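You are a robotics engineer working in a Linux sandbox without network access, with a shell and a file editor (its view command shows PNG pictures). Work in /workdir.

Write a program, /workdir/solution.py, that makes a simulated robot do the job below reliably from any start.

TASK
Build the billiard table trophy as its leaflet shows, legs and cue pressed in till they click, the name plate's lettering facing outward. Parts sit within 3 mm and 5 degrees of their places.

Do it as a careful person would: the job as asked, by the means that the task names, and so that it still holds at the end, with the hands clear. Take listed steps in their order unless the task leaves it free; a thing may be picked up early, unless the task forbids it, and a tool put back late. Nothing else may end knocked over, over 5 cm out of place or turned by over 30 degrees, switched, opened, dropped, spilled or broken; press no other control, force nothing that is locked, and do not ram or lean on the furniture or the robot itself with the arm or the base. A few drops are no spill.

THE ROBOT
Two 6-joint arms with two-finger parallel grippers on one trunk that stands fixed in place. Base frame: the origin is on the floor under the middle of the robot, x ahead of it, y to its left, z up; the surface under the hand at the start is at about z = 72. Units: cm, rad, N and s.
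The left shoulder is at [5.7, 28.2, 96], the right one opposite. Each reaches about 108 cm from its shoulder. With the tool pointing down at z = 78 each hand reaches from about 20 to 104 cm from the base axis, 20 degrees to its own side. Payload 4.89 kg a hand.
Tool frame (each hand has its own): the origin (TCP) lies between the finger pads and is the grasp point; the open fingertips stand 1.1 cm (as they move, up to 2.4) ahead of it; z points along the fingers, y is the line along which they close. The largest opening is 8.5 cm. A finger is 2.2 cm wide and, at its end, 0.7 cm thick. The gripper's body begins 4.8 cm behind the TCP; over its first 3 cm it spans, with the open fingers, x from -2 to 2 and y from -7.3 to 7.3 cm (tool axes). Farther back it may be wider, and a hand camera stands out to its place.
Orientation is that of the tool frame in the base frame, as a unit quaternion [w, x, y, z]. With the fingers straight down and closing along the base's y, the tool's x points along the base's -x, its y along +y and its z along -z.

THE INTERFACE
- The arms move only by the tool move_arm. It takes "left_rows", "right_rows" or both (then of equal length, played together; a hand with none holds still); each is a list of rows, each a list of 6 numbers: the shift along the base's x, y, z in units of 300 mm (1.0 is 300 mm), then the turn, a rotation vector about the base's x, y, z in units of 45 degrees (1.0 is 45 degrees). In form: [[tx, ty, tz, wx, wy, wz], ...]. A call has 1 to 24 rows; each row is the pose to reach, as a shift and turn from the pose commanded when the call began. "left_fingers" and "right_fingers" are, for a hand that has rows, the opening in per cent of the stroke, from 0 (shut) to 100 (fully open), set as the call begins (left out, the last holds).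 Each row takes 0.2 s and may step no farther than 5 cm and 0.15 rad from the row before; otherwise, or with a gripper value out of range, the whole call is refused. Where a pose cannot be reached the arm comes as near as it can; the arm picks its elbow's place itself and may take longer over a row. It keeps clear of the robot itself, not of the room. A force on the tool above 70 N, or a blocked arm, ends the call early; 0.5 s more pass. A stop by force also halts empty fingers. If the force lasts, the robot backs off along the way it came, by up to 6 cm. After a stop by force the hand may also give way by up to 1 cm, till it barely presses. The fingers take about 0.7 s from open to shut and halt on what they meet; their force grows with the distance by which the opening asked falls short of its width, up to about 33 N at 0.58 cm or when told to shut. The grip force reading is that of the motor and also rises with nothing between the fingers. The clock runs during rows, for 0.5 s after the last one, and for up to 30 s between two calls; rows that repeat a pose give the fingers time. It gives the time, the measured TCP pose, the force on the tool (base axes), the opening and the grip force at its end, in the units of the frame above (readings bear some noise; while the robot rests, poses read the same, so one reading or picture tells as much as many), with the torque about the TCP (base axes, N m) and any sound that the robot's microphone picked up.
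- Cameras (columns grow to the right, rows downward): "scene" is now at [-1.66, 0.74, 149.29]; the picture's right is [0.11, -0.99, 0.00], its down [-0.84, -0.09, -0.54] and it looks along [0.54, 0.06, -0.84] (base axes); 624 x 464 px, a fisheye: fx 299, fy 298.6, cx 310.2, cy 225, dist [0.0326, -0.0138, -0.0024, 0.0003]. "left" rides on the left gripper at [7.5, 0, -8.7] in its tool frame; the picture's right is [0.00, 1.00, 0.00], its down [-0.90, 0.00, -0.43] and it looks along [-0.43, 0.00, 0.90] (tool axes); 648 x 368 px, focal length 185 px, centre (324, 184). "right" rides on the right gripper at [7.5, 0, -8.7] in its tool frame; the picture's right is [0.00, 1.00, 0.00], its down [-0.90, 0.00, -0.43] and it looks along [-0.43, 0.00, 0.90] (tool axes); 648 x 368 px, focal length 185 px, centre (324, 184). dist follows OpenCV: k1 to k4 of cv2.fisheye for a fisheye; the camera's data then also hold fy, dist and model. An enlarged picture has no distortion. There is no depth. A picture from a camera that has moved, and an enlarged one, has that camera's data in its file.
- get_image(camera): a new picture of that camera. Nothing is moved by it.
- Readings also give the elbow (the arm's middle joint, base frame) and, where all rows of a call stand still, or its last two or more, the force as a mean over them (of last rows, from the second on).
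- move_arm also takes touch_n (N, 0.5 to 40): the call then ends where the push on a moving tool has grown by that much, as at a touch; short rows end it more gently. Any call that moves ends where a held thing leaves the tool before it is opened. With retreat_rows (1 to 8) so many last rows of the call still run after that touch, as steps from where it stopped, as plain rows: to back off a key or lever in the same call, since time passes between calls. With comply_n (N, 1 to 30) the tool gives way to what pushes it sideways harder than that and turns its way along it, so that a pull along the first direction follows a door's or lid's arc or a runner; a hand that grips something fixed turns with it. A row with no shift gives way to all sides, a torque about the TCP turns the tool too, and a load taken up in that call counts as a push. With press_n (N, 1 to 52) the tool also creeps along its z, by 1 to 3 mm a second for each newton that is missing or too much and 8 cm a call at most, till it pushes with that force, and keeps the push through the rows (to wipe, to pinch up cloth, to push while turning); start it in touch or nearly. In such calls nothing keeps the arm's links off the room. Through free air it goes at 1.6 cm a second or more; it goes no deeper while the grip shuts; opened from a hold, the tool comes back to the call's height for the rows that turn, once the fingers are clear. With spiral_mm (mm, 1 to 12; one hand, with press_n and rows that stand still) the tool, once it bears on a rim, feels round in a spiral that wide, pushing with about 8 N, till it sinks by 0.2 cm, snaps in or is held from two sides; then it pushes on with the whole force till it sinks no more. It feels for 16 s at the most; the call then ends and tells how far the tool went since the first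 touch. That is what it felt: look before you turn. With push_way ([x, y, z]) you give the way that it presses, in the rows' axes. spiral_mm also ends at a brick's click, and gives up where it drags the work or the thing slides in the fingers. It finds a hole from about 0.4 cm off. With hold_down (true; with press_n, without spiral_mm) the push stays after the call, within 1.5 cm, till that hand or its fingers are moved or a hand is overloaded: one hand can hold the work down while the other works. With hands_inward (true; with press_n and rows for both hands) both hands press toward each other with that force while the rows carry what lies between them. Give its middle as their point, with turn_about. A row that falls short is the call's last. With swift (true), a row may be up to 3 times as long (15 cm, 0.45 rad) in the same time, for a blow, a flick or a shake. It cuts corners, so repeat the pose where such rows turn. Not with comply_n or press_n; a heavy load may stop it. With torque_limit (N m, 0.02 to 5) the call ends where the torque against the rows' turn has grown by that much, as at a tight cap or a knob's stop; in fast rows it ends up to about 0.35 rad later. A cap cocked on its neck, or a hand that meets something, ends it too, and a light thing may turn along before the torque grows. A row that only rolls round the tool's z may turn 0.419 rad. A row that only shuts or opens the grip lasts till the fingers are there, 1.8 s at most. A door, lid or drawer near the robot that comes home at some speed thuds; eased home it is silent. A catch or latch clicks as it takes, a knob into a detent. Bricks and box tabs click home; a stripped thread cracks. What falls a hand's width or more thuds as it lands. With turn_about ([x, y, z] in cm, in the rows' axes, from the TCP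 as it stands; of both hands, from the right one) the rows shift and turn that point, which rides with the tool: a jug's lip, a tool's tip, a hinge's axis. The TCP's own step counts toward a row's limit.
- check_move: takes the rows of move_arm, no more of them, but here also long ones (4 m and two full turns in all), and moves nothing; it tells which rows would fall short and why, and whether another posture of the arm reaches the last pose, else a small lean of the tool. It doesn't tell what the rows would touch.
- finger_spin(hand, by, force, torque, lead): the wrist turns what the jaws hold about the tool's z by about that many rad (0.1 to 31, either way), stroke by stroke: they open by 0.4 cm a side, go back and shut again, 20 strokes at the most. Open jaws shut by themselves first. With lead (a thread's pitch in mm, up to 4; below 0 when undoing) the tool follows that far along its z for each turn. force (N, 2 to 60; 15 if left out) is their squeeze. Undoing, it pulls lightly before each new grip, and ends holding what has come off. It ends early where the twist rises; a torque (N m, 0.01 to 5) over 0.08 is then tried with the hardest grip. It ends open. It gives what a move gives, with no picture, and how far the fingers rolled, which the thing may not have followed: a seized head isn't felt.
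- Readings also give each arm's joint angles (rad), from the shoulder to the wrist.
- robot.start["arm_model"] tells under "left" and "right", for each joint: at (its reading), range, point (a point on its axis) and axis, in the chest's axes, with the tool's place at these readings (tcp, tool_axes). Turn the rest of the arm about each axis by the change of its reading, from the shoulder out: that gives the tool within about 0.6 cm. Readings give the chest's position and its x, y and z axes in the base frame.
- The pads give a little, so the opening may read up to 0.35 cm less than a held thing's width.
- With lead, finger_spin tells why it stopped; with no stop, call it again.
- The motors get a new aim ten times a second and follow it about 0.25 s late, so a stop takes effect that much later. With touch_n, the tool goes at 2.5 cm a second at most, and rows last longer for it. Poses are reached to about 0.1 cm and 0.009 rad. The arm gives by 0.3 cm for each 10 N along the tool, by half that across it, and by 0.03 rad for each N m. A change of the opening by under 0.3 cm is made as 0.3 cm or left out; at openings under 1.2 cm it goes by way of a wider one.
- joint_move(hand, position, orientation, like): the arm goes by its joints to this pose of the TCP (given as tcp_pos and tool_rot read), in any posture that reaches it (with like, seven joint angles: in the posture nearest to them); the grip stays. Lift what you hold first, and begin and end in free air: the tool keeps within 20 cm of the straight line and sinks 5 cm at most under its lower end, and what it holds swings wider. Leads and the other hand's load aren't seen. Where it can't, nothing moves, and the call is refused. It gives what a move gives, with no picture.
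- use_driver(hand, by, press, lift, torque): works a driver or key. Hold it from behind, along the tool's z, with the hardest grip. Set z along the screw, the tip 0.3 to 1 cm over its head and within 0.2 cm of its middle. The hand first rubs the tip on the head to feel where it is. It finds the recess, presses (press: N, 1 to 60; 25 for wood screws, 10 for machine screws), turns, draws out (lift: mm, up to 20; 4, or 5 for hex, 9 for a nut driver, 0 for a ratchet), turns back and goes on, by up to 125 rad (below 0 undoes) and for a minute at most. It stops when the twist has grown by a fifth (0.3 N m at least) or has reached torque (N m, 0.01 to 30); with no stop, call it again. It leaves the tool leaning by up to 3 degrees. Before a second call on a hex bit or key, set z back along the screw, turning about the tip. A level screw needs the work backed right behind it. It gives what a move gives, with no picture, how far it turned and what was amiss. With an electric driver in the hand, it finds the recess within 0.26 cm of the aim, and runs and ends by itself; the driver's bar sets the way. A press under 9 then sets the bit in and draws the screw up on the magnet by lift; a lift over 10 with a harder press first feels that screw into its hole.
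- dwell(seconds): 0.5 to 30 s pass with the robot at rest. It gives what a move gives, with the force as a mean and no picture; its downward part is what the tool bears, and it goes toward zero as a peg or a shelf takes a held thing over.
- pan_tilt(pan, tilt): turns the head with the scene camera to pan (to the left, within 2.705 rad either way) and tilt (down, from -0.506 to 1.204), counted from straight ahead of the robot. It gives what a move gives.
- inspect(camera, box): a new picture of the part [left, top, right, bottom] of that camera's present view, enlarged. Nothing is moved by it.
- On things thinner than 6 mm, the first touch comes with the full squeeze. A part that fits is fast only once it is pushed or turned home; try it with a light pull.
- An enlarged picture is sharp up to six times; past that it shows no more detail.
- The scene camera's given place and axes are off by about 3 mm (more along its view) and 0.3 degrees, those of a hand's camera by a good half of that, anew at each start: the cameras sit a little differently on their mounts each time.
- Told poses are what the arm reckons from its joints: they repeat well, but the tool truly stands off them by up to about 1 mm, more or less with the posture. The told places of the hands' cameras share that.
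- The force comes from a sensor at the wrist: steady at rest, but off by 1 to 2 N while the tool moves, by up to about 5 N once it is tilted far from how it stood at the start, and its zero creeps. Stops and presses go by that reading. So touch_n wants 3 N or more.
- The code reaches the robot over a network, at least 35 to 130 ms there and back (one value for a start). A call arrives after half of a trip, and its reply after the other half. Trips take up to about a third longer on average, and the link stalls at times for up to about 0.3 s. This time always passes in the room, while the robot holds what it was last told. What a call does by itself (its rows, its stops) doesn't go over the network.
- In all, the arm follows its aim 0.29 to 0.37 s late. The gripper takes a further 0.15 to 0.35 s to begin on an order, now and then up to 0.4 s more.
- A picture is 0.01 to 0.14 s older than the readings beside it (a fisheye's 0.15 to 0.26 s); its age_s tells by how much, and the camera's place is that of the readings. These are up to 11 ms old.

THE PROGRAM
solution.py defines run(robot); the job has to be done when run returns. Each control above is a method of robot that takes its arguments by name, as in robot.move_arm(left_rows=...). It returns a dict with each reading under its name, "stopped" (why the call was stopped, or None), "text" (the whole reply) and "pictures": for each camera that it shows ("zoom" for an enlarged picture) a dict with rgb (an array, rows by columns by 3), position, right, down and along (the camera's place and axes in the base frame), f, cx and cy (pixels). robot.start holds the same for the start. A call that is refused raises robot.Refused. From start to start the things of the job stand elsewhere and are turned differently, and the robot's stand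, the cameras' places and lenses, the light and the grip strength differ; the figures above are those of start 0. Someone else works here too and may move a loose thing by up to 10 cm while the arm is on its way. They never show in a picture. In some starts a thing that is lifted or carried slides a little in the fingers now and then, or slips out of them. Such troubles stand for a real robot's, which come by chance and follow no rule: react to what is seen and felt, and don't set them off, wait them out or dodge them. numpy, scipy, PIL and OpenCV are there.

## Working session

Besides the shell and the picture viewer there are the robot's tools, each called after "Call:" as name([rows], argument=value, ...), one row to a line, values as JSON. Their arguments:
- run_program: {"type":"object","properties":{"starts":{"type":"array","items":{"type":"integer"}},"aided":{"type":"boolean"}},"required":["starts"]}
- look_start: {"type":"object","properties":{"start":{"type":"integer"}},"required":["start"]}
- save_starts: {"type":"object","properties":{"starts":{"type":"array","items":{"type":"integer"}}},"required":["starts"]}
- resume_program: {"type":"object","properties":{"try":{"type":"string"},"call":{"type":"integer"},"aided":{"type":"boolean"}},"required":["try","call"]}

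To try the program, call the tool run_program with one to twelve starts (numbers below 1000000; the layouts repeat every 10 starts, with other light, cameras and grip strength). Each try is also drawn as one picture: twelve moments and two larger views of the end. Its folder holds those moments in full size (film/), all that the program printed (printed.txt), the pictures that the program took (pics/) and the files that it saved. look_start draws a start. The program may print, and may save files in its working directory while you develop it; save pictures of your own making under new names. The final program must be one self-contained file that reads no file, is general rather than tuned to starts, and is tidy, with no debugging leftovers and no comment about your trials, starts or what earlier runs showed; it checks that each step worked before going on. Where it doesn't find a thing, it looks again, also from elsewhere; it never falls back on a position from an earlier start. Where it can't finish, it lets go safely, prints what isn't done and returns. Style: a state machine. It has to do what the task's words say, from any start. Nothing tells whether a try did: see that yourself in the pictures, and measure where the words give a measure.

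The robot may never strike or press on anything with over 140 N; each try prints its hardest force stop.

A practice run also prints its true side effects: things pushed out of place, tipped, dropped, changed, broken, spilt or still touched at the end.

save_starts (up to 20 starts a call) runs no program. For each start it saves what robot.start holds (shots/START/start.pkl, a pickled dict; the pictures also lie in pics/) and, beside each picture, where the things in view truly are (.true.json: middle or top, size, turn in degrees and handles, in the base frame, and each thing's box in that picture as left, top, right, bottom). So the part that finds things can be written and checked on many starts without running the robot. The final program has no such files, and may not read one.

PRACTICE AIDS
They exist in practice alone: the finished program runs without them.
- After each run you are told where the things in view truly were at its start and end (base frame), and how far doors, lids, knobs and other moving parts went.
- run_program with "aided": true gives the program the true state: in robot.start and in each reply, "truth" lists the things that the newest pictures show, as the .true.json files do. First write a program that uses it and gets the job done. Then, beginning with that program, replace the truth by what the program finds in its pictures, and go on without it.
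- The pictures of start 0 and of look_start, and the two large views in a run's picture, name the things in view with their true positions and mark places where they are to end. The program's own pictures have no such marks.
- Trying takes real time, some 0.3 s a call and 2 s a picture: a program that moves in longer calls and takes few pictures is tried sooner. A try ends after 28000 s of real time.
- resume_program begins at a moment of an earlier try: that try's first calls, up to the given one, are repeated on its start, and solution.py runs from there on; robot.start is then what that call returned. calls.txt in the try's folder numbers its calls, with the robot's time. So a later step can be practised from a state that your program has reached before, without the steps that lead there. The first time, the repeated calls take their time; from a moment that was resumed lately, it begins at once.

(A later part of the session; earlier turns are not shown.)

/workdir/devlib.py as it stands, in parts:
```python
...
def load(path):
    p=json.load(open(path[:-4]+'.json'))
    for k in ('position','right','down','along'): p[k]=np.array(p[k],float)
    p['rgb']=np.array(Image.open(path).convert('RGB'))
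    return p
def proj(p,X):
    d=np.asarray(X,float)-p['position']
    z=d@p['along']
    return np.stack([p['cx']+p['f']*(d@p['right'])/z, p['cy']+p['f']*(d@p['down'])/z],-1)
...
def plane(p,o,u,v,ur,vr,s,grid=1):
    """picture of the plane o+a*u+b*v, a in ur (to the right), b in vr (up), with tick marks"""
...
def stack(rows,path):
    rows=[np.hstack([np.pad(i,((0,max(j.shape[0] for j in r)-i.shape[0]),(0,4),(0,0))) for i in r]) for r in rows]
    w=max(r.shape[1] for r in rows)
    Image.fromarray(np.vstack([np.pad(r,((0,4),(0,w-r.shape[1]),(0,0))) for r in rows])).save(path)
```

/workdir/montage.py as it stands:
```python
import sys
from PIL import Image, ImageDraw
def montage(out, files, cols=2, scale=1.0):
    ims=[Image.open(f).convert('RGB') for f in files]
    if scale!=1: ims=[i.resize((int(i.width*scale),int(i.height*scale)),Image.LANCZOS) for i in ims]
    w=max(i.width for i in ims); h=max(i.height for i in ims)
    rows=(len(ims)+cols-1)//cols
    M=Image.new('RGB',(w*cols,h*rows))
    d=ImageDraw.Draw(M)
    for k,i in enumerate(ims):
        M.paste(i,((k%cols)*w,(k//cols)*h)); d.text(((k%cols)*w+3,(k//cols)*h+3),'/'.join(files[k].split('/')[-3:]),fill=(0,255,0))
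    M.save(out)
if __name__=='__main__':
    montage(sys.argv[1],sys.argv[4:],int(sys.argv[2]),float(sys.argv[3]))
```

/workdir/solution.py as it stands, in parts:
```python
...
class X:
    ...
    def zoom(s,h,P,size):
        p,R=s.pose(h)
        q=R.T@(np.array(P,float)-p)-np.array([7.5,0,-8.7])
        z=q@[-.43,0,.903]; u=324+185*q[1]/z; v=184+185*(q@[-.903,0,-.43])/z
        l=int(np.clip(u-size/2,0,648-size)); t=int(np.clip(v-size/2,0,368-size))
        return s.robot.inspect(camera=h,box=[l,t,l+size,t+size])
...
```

```bash
cd /workdir; R=$(ls -d runs/* | tail -1); cut -c1-260 $R/printed.txt | sed 's/None {}//' | head -42; F=($R/pics/*zoom.png); python3 montage.py v/a.png 3 1 ${F[@]} $(ls $R/pics/0*_left.png | tail -2) $(ls $R/pics/0*_right.png | tail -1)
```

```text
 9.3 [52.06, 14.01, 101.01] [0.378, 0.598, 0.598, -0.377] F [-0.1, 2.1, -1.4] T [-0.23, 0.06, 0.1] w 8.53 0.0 
 10.4 [52.03, -15.04, 92.1] [0.0, 0.0, 1.0, 0.0] F [0.2, 1.2, 0.2] T [-0.18, 0.03, -0.01] w 8.53 0.0 
100 11.2 [52.03, -15.04, 92.09] [0.0, 0.0, 1.0, 0.0] F [0.0, 1.1, 0.2] T [-0.16, 0.01, -0.01] w 8.53 0.0 
0 13.1 [52.03, -15.04, 92.09] [0.0, 0.0, 1.0, 0.0] F [0.1, 1.2, 0.2] T [-0.18, 0.01, -0.02] w 0.0 23.5 
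 16.9 [51.98, -14.93, 91.95] [0.001, 0.707, -0.707, -0.001] F [0.2, 0.2, 0.4] T [0.0, 0.02, -0.02] w 0.0 23.7 
100 18.8 [52.0, -14.97, 91.95] [0.001, 0.707, -0.707, -0.002] F [-0.3, 0.2, 0.2] T [-0.03, -0.06, 0.0] w 8.53 0.1 
70 20.3 [52.0, -14.97, 91.95] [0.001, 0.707, -0.707, -0.002] F [-0.5, 0.4, 0.2] T [-0.05, -0.07, -0.01] w 5.92 0.1 
30 21.8 [52.0, -14.97, 91.95] [0.001, 0.707, -0.707, -0.002] F [-0.3, 0.5, 0.1] T [-0.05, -0.06, -0.02] w 2.52 0.1 
0 23.2 [52.0, -14.97, 91.95] [0.001, 0.707, -0.707, -0.002] F [-0.2, 0.5, 0.1] T [-0.06, -0.05, -0.01] w 0.0 20.8 
small moves
[0.02, 0, 0] 31.9 [47.97, -15.03, 80.01] [-0.002, -0.002, 1.0, -0.002] F [0.3, 0.5, 0.7] T [-0.07, 0.04, 0.01] w 0.0 21.1 
[0.02, 0, 0] 32.8 [48.06, -14.99, 79.98] [-0.002, -0.002, 1.0, -0.002] F [-0.1, 0.5, 0.2] T [-0.08, 0.0, 0.0] w 0.0 20.8 
[0.05, 0, 0] 33.6 [48.05, -14.99, 79.98] [-0.002, -0.002, 1.0, -0.002] F [-0.3, 0.6, 0.5] T [-0.08, -0.03, 0.01] w 0.0 20.5 
[0, 0.05, 0] 34.4 [48.05, -14.99, 79.98] [-0.002, -0.002, 1.0, -0.002] F [-0.4, 0.3, 0.2] T [-0.05, -0.04, 0.01] w 0.0 20.9 
[0, -0.05, 0] 35.3 [48.05, -14.99, 79.98] [-0.002, -0.002, 1.0, -0.002] F [-0.2, 0.6, 0.4] T [-0.09, 0.0, 0.0] w 0.0 21.2 
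[0, 0, 0.1] 36.1 [48.06, -14.99, 80.11] [-0.002, -0.002, 1.0, -0.002] F [-0.1, 0.4, 0.0] T [-0.07, 0.02, 0.0] w 0.0 21.4 
[0, 0, 0] 37.0 [48.06, -14.99, 80.1] [-0.002, -0.002, 1.0, -0.002] F [-0.4, 0.4, 0.1] T [-0.07, -0.03, 0.0] w 0.0 21.7 
[0, 0, 0] 37.8 [48.06, -14.99, 80.1] [-0.002, -0.002, 1.0, -0.002] F [-0.3, 0.3, 0.1] T [-0.06, -0.01, 0.0] w 0.0 21.3 
[1, 0, 0] 38.6 [49.07, -14.99, 80.1] [-0.003, -0.002, 1.0, -0.002] F [-0.8, 0.2, 0.3] T [-0.04, -0.12, -0.01] w 0.0 21.2 
[-1, 0, 0] 39.5 [48.09, -15.04, 80.11] [-0.002, -0.002, 1.0, -0.002] F [0.0, 0.6, 0.2] T [-0.08, -0.02, 0.0] w 0.0 21.5 
yaw.3 40.3 [48.09, -15.05, 80.09] [-0.002, -0.002, 1.0, -0.002] F [-0.1, 0.7, 0.2] T [-0.11, -0.04, 0.01] w 0.0 20.4 
dwell 41.8 [48.09, -15.04, 80.09] [-0.002, -0.002, 1.0, -0.002] F [0.0, 0.6, 0.2] T [-0.08, -0.02, 0.0] w 0.0 21.0 
touch 0 46.4 [47.99, -14.96, 74.39] [0.002, -0.003, 1.0, 0.0] F [-0.5, 0.6, 1.0] T [-0.07, -0.09, 0.02] w 0.0 21.2 stopped in row 10 (right hand): the force on the tool changed by as much as was asked; the commanded pose now lies on the row's line, as far alon
still 47.5 [48.0, -14.96, 74.39] [0.002, -0.003, 1.0, 0.0] F [-0.6, 0.5, 0.4] T [-0.06, -0.07, 0.03] w 0.0 21.0 
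deeper 48.7 [48.0, -14.96, 74.39] [0.001, -0.003, 1.0, 0.0] F [-1.0, 0.2, 3.2] T [-0.07, -0.03, 0.04] w 0.0 21.3 
up 49.8 [47.98, -14.99, 76.29] [0.002, -0.003, 1.0, 0.0] F [-0.4, 0.2, 0.0] T [-0.03, -0.05, -0.04] w 0.0 21.7 
touch 25 54.7 [48.01, -14.98, 74.4] [-0.002, 0.002, 1.0, -0.002] F [0.0, 0.1, 0.0] T [-0.03, -0.01, -0.02] w 2.08 0.1 stopped in row 9 (right hand): the force on the tool changed by as much as was asked; the commanded pose now lies on the row's line, as far al
still 55.7 [48.01, -14.97, 74.4] [-0.002, 0.002, 1.0, -0.002] F [-0.2, 0.2, 0.1] T [-0.05, -0.03, -0.01] w 2.08 0.1 
deeper 57.0 [48.01, -14.97, 74.4] [-0.002, 0.002, 1.0, -0.002] F [-0.8, 0.0, 2.9] T [-0.03, -0.04, -0.01] w 2.08 0.0 
up 58.0 [48.01, -14.99, 76.31] [-0.002, 0.002, 1.0, -0.002] F [-0.2, 0.6, -0.1] T [-0.08, -0.03, -0.03] w 2.08 0.1 
touch 70 63.6 [48.02, -14.99, 73.88] [0.002, -0.003, 1.0, 0.0] F [-0.6, 0.4, 0.3] T [-0.05, -0.09, 0.03] w 6.0 0.1 stopped in row 13 (right hand): the force on the tool changed by as much as was asked; the commanded pose now lies on the row's line, as far alon
still 64.6 [48.02, -14.99, 73.88] [0.002, -0.003, 1.0, 0.0] F [-0.6, 0.4, 0.4] T [-0.06, -0.08, 0.02] w 6.0 0.2 
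deeper 65.9 [48.02, -14.99, 73.88] [0.002, -0.003, 1.0, 0.0] F [-1.4, 0.1, 2.8] T [-0.05, -0.09, 0.04] w 6.0 0.1 
up 66.9 [48.01, -15.0, 75.79] [0.002, -0.003, 1.0, 0.0] F [-0.3, 0.2, -0.1] T [-0.02, -0.06, -0.03] w 6.0 0.0 
touch 100 73.4 [48.01, -14.99, 73.09] [0.002, 0.002, 1.0, 0.0] F [-0.2, 0.0, 0.8] T [0.02, -0.03, 0.02] w 8.53 0.3 stopped in row 18 (right hand): the force on the tool changed by as much as was asked; the commanded pose now lies on the row's line, as far alon
still 74.4 [48.0, -14.99, 73.09] [0.002, 0.002, 1.0, 0.0] F [-0.4, 0.0, 0.6] T [0.01, -0.04, 0.02] w 8.53 0.1 
deeper 75.7 [48.01, -14.98, 73.09] [0.002, 0.002, 1.0, 0.0] F [-0.9, 0.0, 3.3] T [-0.01, -0.03, 0.02] w 8.53 0.3 
up 76.7 [48.01, -14.98, 74.98] [0.002, 0.002, 1.0, 0.0] F [0.0, 0.4, 0.0] T [-0.07, -0.01, -0.03] w 8.48 0.0 
time_s: 76.7
left_tcp_pos: [51.99, 35.01, 99.98]
left_tool_rot: [0.0, 0.0, 1.0, 0.001]
left_ft_force: [0.3, 0.1, 0.1]
```

View /workdir/v/a.png

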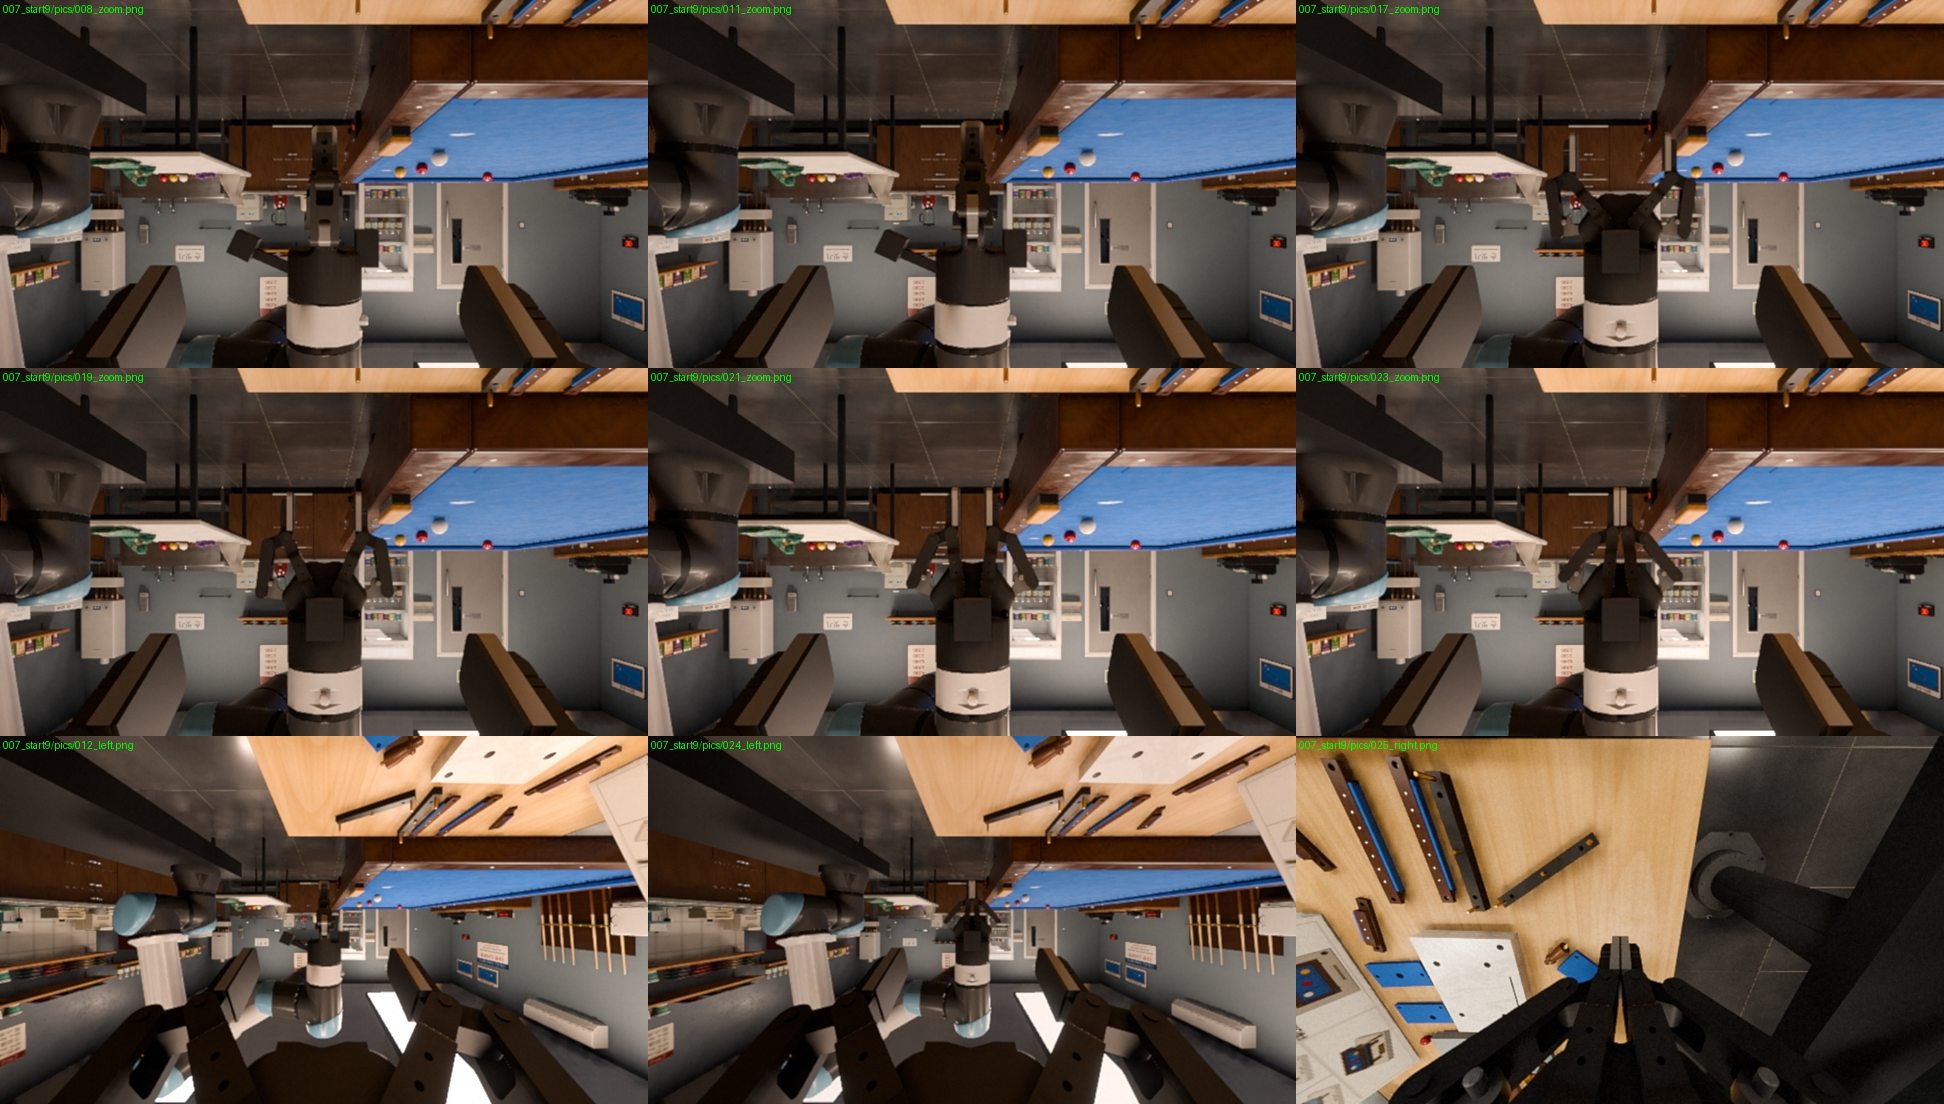

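```bash
cd /workdir; python3 - <<'EOF'
from devlib import *
L=lambda n: load(f'runs/007_start9/pics/{n:03d}_zoom.png')
def pl(n,o,u,r=(-10,10)):
    p=L(n); p['rgb']=(255*(p['rgb']/255.)**0.7).astype(np.uint8)
    return plane(p,o,u,[0,0,1],r,(-3,22),24)
rows=[[pl(11,[52.03,-15.04,92.09],[-1,0,0],(-8,12)),pl(17,[52,-14.97,91.95],[1,0,0],(-8,8)),pl(21,[52,-14.97,91.95],[1,0,0],(-8,8)),pl(23,[52,-14.97,91.95],[1,0,0],(-8,8))]]
stack(rows,'v/a.png')
EOF
```

```text
(no output)
```

View /workdir/v/a.png

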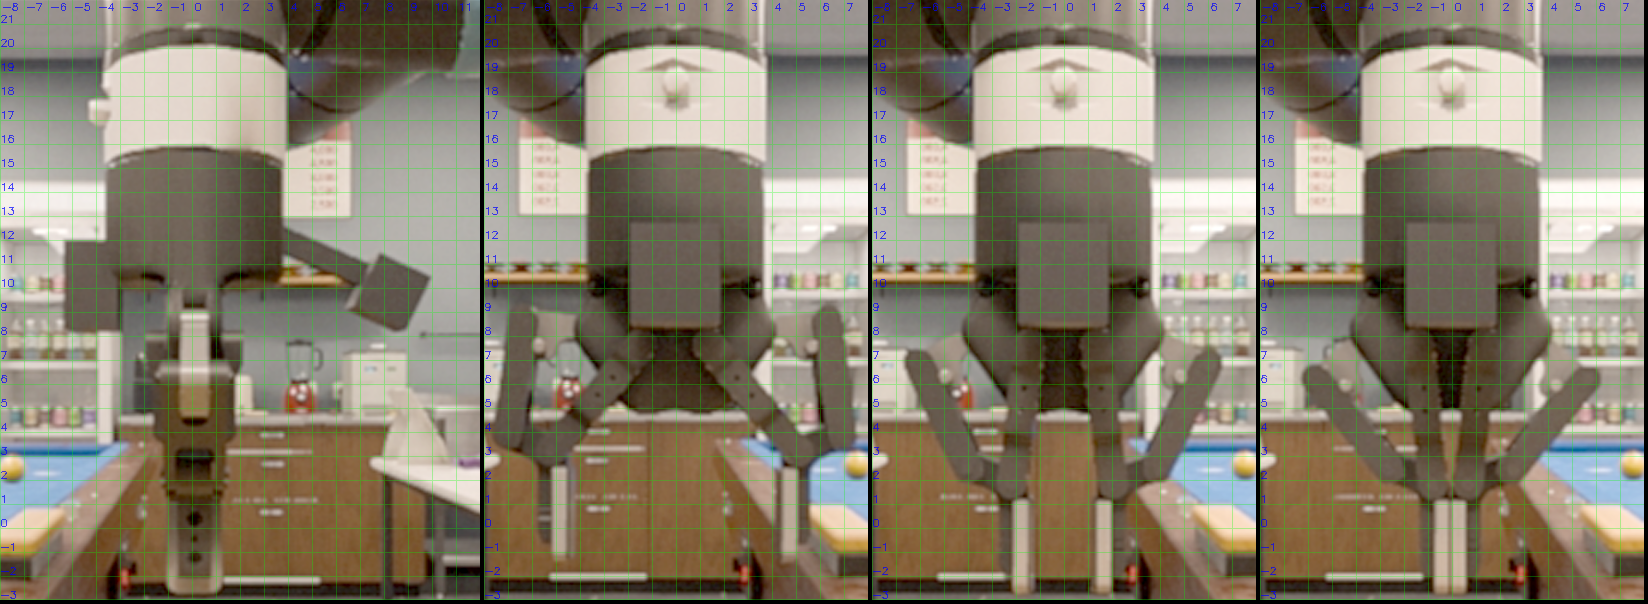

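```bash
cd /workdir
mkdir -p src; cat > src/a_head.py <<'EOF'
"""Builds the billiard table trophy with two arms.

Lengths are in cm and angles in rad.  A pose is a 4 x 4 matrix.  Every thing on the bench has a
small solid model; the models are found in the pictures by colour and fitted to the edges there,
and the same models tell which grips and paths are free.
"""
from dataclasses import dataclass, field

import cv2
import numpy as np
from scipy.ndimage import maximum_filter1d
from scipy.spatial.transform import Rotation

BENCH_Z = 72.0
X, Y, Z = np.eye(3)
deg = np.radians


# ---------------------------------------------------------------------------- poses

def pose(place=(0, 0, 0), turn=(0, 0, 0)):
    """The pose with this place and this rotation vector."""
    T = np.eye(4)
    T[:3, :3] = Rotation.from_rotvec(turn).as_matrix()
    T[:3, 3] = place
    return T


def flat(x, y, z, yaw=0.0):
    return pose((x, y, z), (0, 0, yaw))


def inv(T):
    out = np.eye(4)
    out[:3, :3] = T[:3, :3].T
    out[:3, 3] = -T[:3, :3].T @ T[:3, 3]
    return out


def carry(T, points):
    return np.asarray(points, float) @ T[:3, :3].T + T[:3, 3]


def turn_of(T):
    return Rotation.from_matrix(T[:3, :3]).as_rotvec()


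def yaw_of(T):
    return np.arctan2(T[1, 0], T[0, 0])


def shifted(T, shift):
    return pose(shift) @ T


def unit(v):
    v = np.asarray(v, float)
    return v / np.maximum(np.linalg.norm(v, axis=-1, keepdims=True), 1e-9)


def dot(a, b):
    return np.einsum('...k,...k->...', a, b)


def gap_between(A, B):
    """Distance and angle between two poses."""
    return np.linalg.norm(A[:3, 3] - B[:3, 3]), np.linalg.norm(turn_of(A @ inv(B)))


def frange(low, high, step):
    """Evenly spread values from low to high, no farther apart than step."""
    return np.linspace(low, high, int(np.ceil(abs(high - low) / step - 1e-9)) + 1)


EOF
cat > src/b_shapes.py <<'EOF'
# ---------------------------------------------------------------------------- solid models

BENCH, BLUE, WOOD, BLACK, BRASS, PALE, RED, GREEN, HOLE = range(9)
BOX, ROUND, SPHERE = range(3)


class Solids:
    """Boxes, cylinders and spheres, kept in arrays for distances and lines of sight."""

    def __init__(self, poses=(), halves=(), kinds=()):
        self.poses = np.reshape(poses, (-1, 4, 4))
        self.halves = np.reshape(halves, (-1, 3))
        self.kinds = np.asarray(kinds, int)

    def __add__(self, other):
        return Solids(np.concatenate([self.poses, other.poses]), np.vstack([self.halves, other.halves]),
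                      np.concatenate([self.kinds, other.kinds]))

    def at(self, T):
        return Solids(T @ self.poses, self.halves, self.kinds)

    def only(self, keep):
        return Solids(self.poses[keep], self.halves[keep], self.kinds[keep])

    def local(self, points):
        return (points[None] - self.poses[:, None, :3, 3]) @ self.poses[:, :3, :3]

    def distances(self, points):
        """Signed distance of each point (columns) from each solid (rows)."""
        q = np.abs(self.local(points))
        turned, ball = self.kinds == ROUND, self.kinds == SPHERE
        q[turned, :, 0], q[turned, :, 1] = np.hypot(q[turned, :, 0], q[turned, :, 1]), -99
        q[ball, :, 0], q[ball, :, 1:] = np.linalg.norm(q[ball], axis=2), -99
        q -= self.halves[:, None]
        inside = np.minimum(np.maximum(np.maximum(q[..., 0], q[..., 1]), q[..., 2]), 0)
        np.maximum(q, 0, out=q)
        return np.sqrt(dot(q, q)) + inside

    def near(self, point, reach):
        return self.only(self.distances(np.array([point]))[:, 0] < reach)

    def hide(self, points, eye, shrink=0.05):
        """Which of the points are hidden from the eye."""
        start = self.local(points)
        ray = self.local(eye[None]) - start + 1e-9
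        half = self.halves[:, None] - shrink
        a, b = (-half - start) / ray, (half - start) / ray
        enter, leave = np.minimum(a, b).max(2), np.maximum(a, b).min(2)
        for kind, axes in ((ROUND, 2), (SPHERE, 3)):
            k = self.kinds == kind
            s, r = start[k, :, :axes], ray[k, :, :axes]
            middle = -dot(s, r) / dot(r, r)
            chord = middle ** 2 - (dot(s, s) - half[k, :, 0] ** 2) / dot(r, r)
            chord = np.sign(chord) * np.sqrt(np.abs(chord))
            enter[k], leave[k] = np.maximum(enter[k], middle - chord), np.minimum(leave[k], middle + chord)
        return (np.maximum(enter, 0) < np.minimum(leave, 1)).any(0)


class Shape:
    """A thing's model: its solids, the edges that a camera can see, and points of its skin.

    A row of `edges` holds a point, the edge's direction, the normals of the two faces that meet
    there and their colour.  A row of `skin` holds a point, its normal and its colour.
    """

    def __init__(self, spacing=0.3):
        self.spacing = spacing
        self.solids = Solids()
        self.edges = np.zeros((0, 13))
        self.skin = np.zeros((0, 7))
        self.cones = []
        self.radius = None

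    @staticmethod
    def rows(points, *columns):
        return np.hstack([points] + [np.broadcast_to(c, (len(points), np.shape(c)[-1])) for c in columns])

    def add_edges(self, points, along, normal_a, normal_b, colour):
        self.edges = np.vstack([self.edges, self.rows(points, along, normal_a, normal_b, [colour])])

    def add_skin(self, points, normal, colour):
        self.skin = np.vstack([self.skin, self.rows(points, normal, [colour])])

    def middles(self, half, step):
        count = max(1, int(round(2 * half / step)))
        return ((np.arange(count) + 0.5) / count * 2 - 1) * half

    def box(self, xs, ys, zs, colour, frame=np.eye(4), solid=True):
        low, high = np.transpose([xs, ys, zs])
        T, half = frame @ pose((low + high) / 2), (high - low) / 2
        axes, middle = T[:3, :3].T, T[:3, 3]
        for i, j, k in ((0, 1, 2), (1, 2, 0), (2, 0, 1)):
            line = middle + self.middles(half[i], self.spacing)[:, None] * axes[i]
            for a in (-1, 1):
                for b in (-1, 1):
                    points = line + a * half[j] * axes[j] + b * half[k] * axes[k]
                    self.add_edges(points, axes[i], a * axes[j], b * axes[k], colour)
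            u, v = np.meshgrid(self.middles(half[j], 2 * self.spacing), self.middles(half[k], 2 * self.spacing))
            face = middle + u.reshape(-1, 1) * axes[j] + v.reshape(-1, 1) * axes[k]
            for a in (-1, 1):
                self.add_skin(face + a * half[i] * axes[i], a * axes[i], colour)
        if solid:
            self.solids += Solids(T, half, [BOX])
        return self

    def ring(self, radius):
        angles = self.middles(np.pi, min(0.55, self.spacing / radius))
        return np.column_stack([np.cos(angles), np.sin(angles), 0 * angles])

    def lathe(self, x, y, profile, colour):
        """A turned body on an upright axis; the profile lists (z, radius) from below."""
        foot = np.array([x, y, 0.0])
        slopes = [(r1 - r0) / (z1 - z0) for (z0, r0), (z1, r1) in zip(profile, profile[1:])]
        for i, (z, r) in enumerate(profile):
            out = self.ring(r)
            below = unit(out - slopes[i - 1] * Z) if i else -Z + 0 * out
            above = unit(out - slopes[i] * Z) if i < len(slopes) else Z + 0 * out
            if above[0, 2] > below[0, 2]:
                self.add_edges(foot + z * Z + r * out, np.cross(Z, out), below, above, colour)
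        for (z0, r0), (z1, r1), slope in zip(profile, profile[1:], slopes):
            for z in (z0 + z1) / 2 + self.middles((z1 - z0) / 2, self.spacing):
                r = r0 + slope * (z - z0)
                out = self.ring(r)[::2]
                self.cones.append((x, y, z, r, slope, colour))
                self.add_skin(foot + z * Z + r * out, unit(out - slope * Z), colour)
            count = int(abs(r1 - r0) / 0.16) + 1
            for share in (np.arange(count) + 0.5) / count:
                r = r0 + (r1 - r0) * share
                self.solids += Solids(pose((x, y, z0 + (z1 - z0) * share)), (r, r, (z1 - z0) / 2 / count), [ROUND])
        return self

    def spot(self, x, y, z, radius, colour, inner=HOLE):
        """A hole or a dot in a face of this colour that looks up."""
        out, middle = self.ring(radius), np.array([x, y, z])
        self.add_edges(middle + radius * out, np.cross(Z, out), Z, Z - 0.01 * out, colour)
        self.skin = self.skin[np.linalg.norm(self.skin[:, :3] - middle, axis=1) > radius + 0.1]
        self.add_skin(middle + radius * 0.3 * out[::3], Z, inner)
        return self

    def slot(self, y, z, half_length, half_width, colour):
        line = np.array([0, y, z]) + self.middles(half_length, self.spacing)[:, None] * X
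        for side in (-1, 1):
            self.add_edges(line + side * half_width * Y, X, Z, Z - 0.01 * side * Y, colour)
            self.add_edges(np.array([[side * half_length, y, z]]), Y, Z, Z - 0.01 * side * X, colour)
        self.skin = self.skin[np.linalg.norm(self.skin[:, None, :3] - line, axis=2).min(1) > half_width + 0.1]
        self.add_skin(line, Z, HOLE)
        return self

    def sphere(self, radius, colour):
        self.radius, self.colour = radius, colour
        self.solids += Solids(np.eye(4), [radius] * 3, [SPHERE])
        for z in self.middles(1, 0.25):
            out = self.ring(1)[::2] * np.sqrt(1 - z * z) + z * Z
            self.add_skin(radius * out, out, colour)
        return self

    def done(self):
        """Drops the edges and skin that lie in seams."""
        point, a, b = self.edges[:, :3], self.edges[:, 6:9], self.edges[:, 9:12]
        boxes = self.solids.only(self.solids.kinds == BOX)
        if len(boxes.kinds):
            seam = [boxes.distances(point + 0.05 * side).min(0) < -0.01 for side in (a - b, b - a, a + b)]
            self.edges = self.edges[~np.any(seam, 0)]
            self.skin = self.skin[boxes.distances(self.skin[:, :3] + 0.05 * self.skin[:, 3:6]).min(0) > 0]
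        self.cones = np.reshape(self.cones, (-1, 6))
        self.points = np.vstack([self.skin[:, :3], self.edges[::2, :3]])
        self.low, self.high = self.points.min(0), self.points.max(0)
        self.middle = (self.low + self.high) / 2
        self.size = np.linalg.norm(self.points - self.middle, axis=1).max()
        return self

    def outline(self, eye):
        """The edges as seen from the eye: rows of point, direction, outward way, colour, weight."""
        if self.radius:
            distance, toward = np.linalg.norm(eye), unit(eye)
            u = unit(np.cross(toward, [0.3, 0.5, 0.1]))
            out = self.ring(2) @ np.array([u, np.cross(toward, u), toward])
            share = self.radius / distance
            points = self.radius * (share * toward + np.sqrt(1 - share ** 2) * out)
            return self.rows(points, np.cross(toward, out), out, [self.colour], [1])
        point, along, a, b, colour = np.split(self.edges, [3, 6, 9, 12], axis=1)
        sight = unit(eye - point)
        face_a, face_b, sharp = dot(a, sight), dot(b, sight), dot(a, b)
        front, back = np.maximum(face_a, face_b), np.minimum(face_a, face_b)
        marking, crease = sharp > 0.9999, back > 0.05
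        weight = np.where(marking, front > 0.2, np.where(crease, 0.3 * (sharp < 0.5), front > 0.0))
        outward = np.where(marking[:, None], unit(b - a), a + b)
        found = [self.rows(point, along, outward, colour, weight[:, None])[weight > 0]]
        x, y, z, r, slope, colour = self.cones.T
        cosine = (r + slope * (eye[2] - z)) / np.hypot(eye[0] - x, eye[1] - y)
        for side in (-1, 1):
            angle = np.arctan2(eye[1] - y, eye[0] - x) + side * np.arccos(np.clip(cosine, -1, 1))
            out = np.column_stack([np.cos(angle), np.sin(angle), 0 * angle])
            points = np.column_stack([x, y, z]) + r[:, None] * out
            rows = self.rows(points, unit(Z + slope[:, None] * out), out, colour[:, None], [1])
            found.append(rows[np.abs(cosine) < 0.98])
        return np.vstack(found)


def pin(top, foot, radius=0.28):
    return [(foot, radius), (top - 0.15, radius), (top, radius - 0.11)]


def both(half):
    return -half, half


def plinth_shape():
    shape = Shape(0.4).box(both(12), both(8.2), (0, PLINTH_TOP), PALE)
    for x, y in LEG_HOLES + [CUE_HOLE]:
        shape.spot(x, y, PLINTH_TOP, 0.59, PALE)
    return shape.slot(SLOT_Y, PLINTH_TOP, 4.07, 0.19, PALE).done()


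def holder_shape():
    shape = Shape(0.4).box(both(7.25), both(13.5), (0, HOLDER_TOP), PALE)
    for x, y in HOLDER_LEG_HOLES + HOLDER_BALL_HOLES:
        shape.spot(x, y, HOLDER_TOP, 0.68, PALE)
    return shape.done()


def leg_shape():
    body = [(1.2, 1.0), (1.55, 1.1), (1.9, 0.82), (2.7, 0.92), (3.7, 1.15), (LEG_SHOULDER, 1.15)]
    shape = Shape(0.2).lathe(0, 0, [(0, 0.45), (0.12, 0.55), (1.2, 0.55)], WOOD).lathe(0, 0, body, WOOD)
    return shape.lathe(0, 0, pin(6.2, LEG_SHOULDER), BRASS).done()


def beam_shape():
    shape = Shape().box(both(9), both(0.9), (0, 1.4), BLACK)
    for side in (-1, 1):
        shape.spot(6.6 * side, 0, 1.4, 0.34, BLACK).lathe(8.2 * side, 0, pin(3.8, 1.4), BRASS)
    return shape.lathe(0, 0, pin(2.25, 1.4), BRASS).done()


def slate_shape(half_width, pin_x, ball_hole):
    shape = Shape().box(both(half_width), both(5.3), (0, 0.9), BLUE).spot(*ball_hole, 0.9, 0.7, BLUE)
    return shape.spot(pin_x, 4.4, 0.9, 0.35, BLUE).spot(pin_x, -4.4, 0.9, 0.35, BLUE).done()


def rail_shape(lower, upper, half_width, cushion, holes, dots):
    """A rail along x with its cushion toward +y."""
    shape = Shape(0.25).box(both(lower), both(half_width), (0, 0.7), WOOD)
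    shape.box(both(upper), both(half_width), (0.7, 1.4), WOOD)
    shape.box(both(cushion), (half_width, half_width + 0.4), (0.35, 1.25), BLUE)
    for x in both(holes):
        shape.spot(x, 0, 1.4 if upper > lower else 0.7, 0.35, WOOD)
    for x in dots:
        shape.spot(x, 0, 1.4, 0.17, WOOD, PALE)
    return shape.done()


PLINTH_TOP, HOLDER_TOP, LEG_SHOULDER = 2.6, 1.8, 5.2
LEG_HOLES = [(-6.6, 5.8), (6.6, 5.8), (-6.6, -3.0), (6.6, -3.0)]
CUE_HOLE, SLOT_Y = (10.4, -6.2), -6.4
HOLDER_LEG_HOLES = [(-3, -10.5), (3, -10.5), (-3, -4.5), (3, -4.5)]
HOLDER_BALL_HOLES = [(-5.2, 1.5), (0, 1.5), (5.2, 1.5)]

SHAPES = {
    'plinth': plinth_shape(),
    'holder': holder_shape(),
    'leg': leg_shape(),
    'beam': beam_shape(),
    'middle slate': slate_shape(2.9, 0, (0, 0)),
    'end slate': slate_shape(3.0, 2.2, (-1.0, -1.4)),
    'short rail': rail_shape(5.3, 3.45, 0.8, 3.0, 4.4, 1.76 * np.arange(-1, 2)),
    'long rail': rail_shape(7.35, 9.0, 0.9, 6.8, 8.2, 1.8 * np.arange(-3, 4)),
    'white ball': Shape().sphere(1.1, PALE).done(),
    'red ball': Shape().sphere(1.1, RED).done(),
    'yellow ball': Shape().sphere(1.1, BRASS).done(),
    'plate': Shape(0.25).box(both(4), both(0.15), (0, 3.8), BRASS).done(),
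}


EOF
python3 - <<'EOF'
from devlib import *
pics=[load(f) for f in sorted(glob.glob('runs/005_start4/pics/*zoom.png'))]
def pl(o,u,v,ur,vr,s):
    best=max(pics[1:],key=lambda p:-np.abs(proj(p,np.array(o)+np.array(u)*np.mean(ur)+np.array(v)*np.mean(vr))-312).max())
    return plane(best,o,u,v,ur,vr,s)
L=lambda n: load(f'runs/006_start9/pics/{n:03d}_zoom.png')
rows=[[plane(L(20),[81.5,27,73.8],[0,-1,0],[1,0,0],(-9,9),(-15,15),26), plane(L(37),[81.5,27,73.8],[0,-1,0],[1,0,0],(-9,9),(0,17),26),plane(L(39),[93,32,73.8],[0,-1,0],[0,0,1],(-2,2),(-1,16),46),plane(L(39),[91,45,72],[0,-1,0],[0,0,1],(-8,9),(-2,20),30)]]
stack(rows,'v/a.png')
EOF
```

```text
(no output)
```

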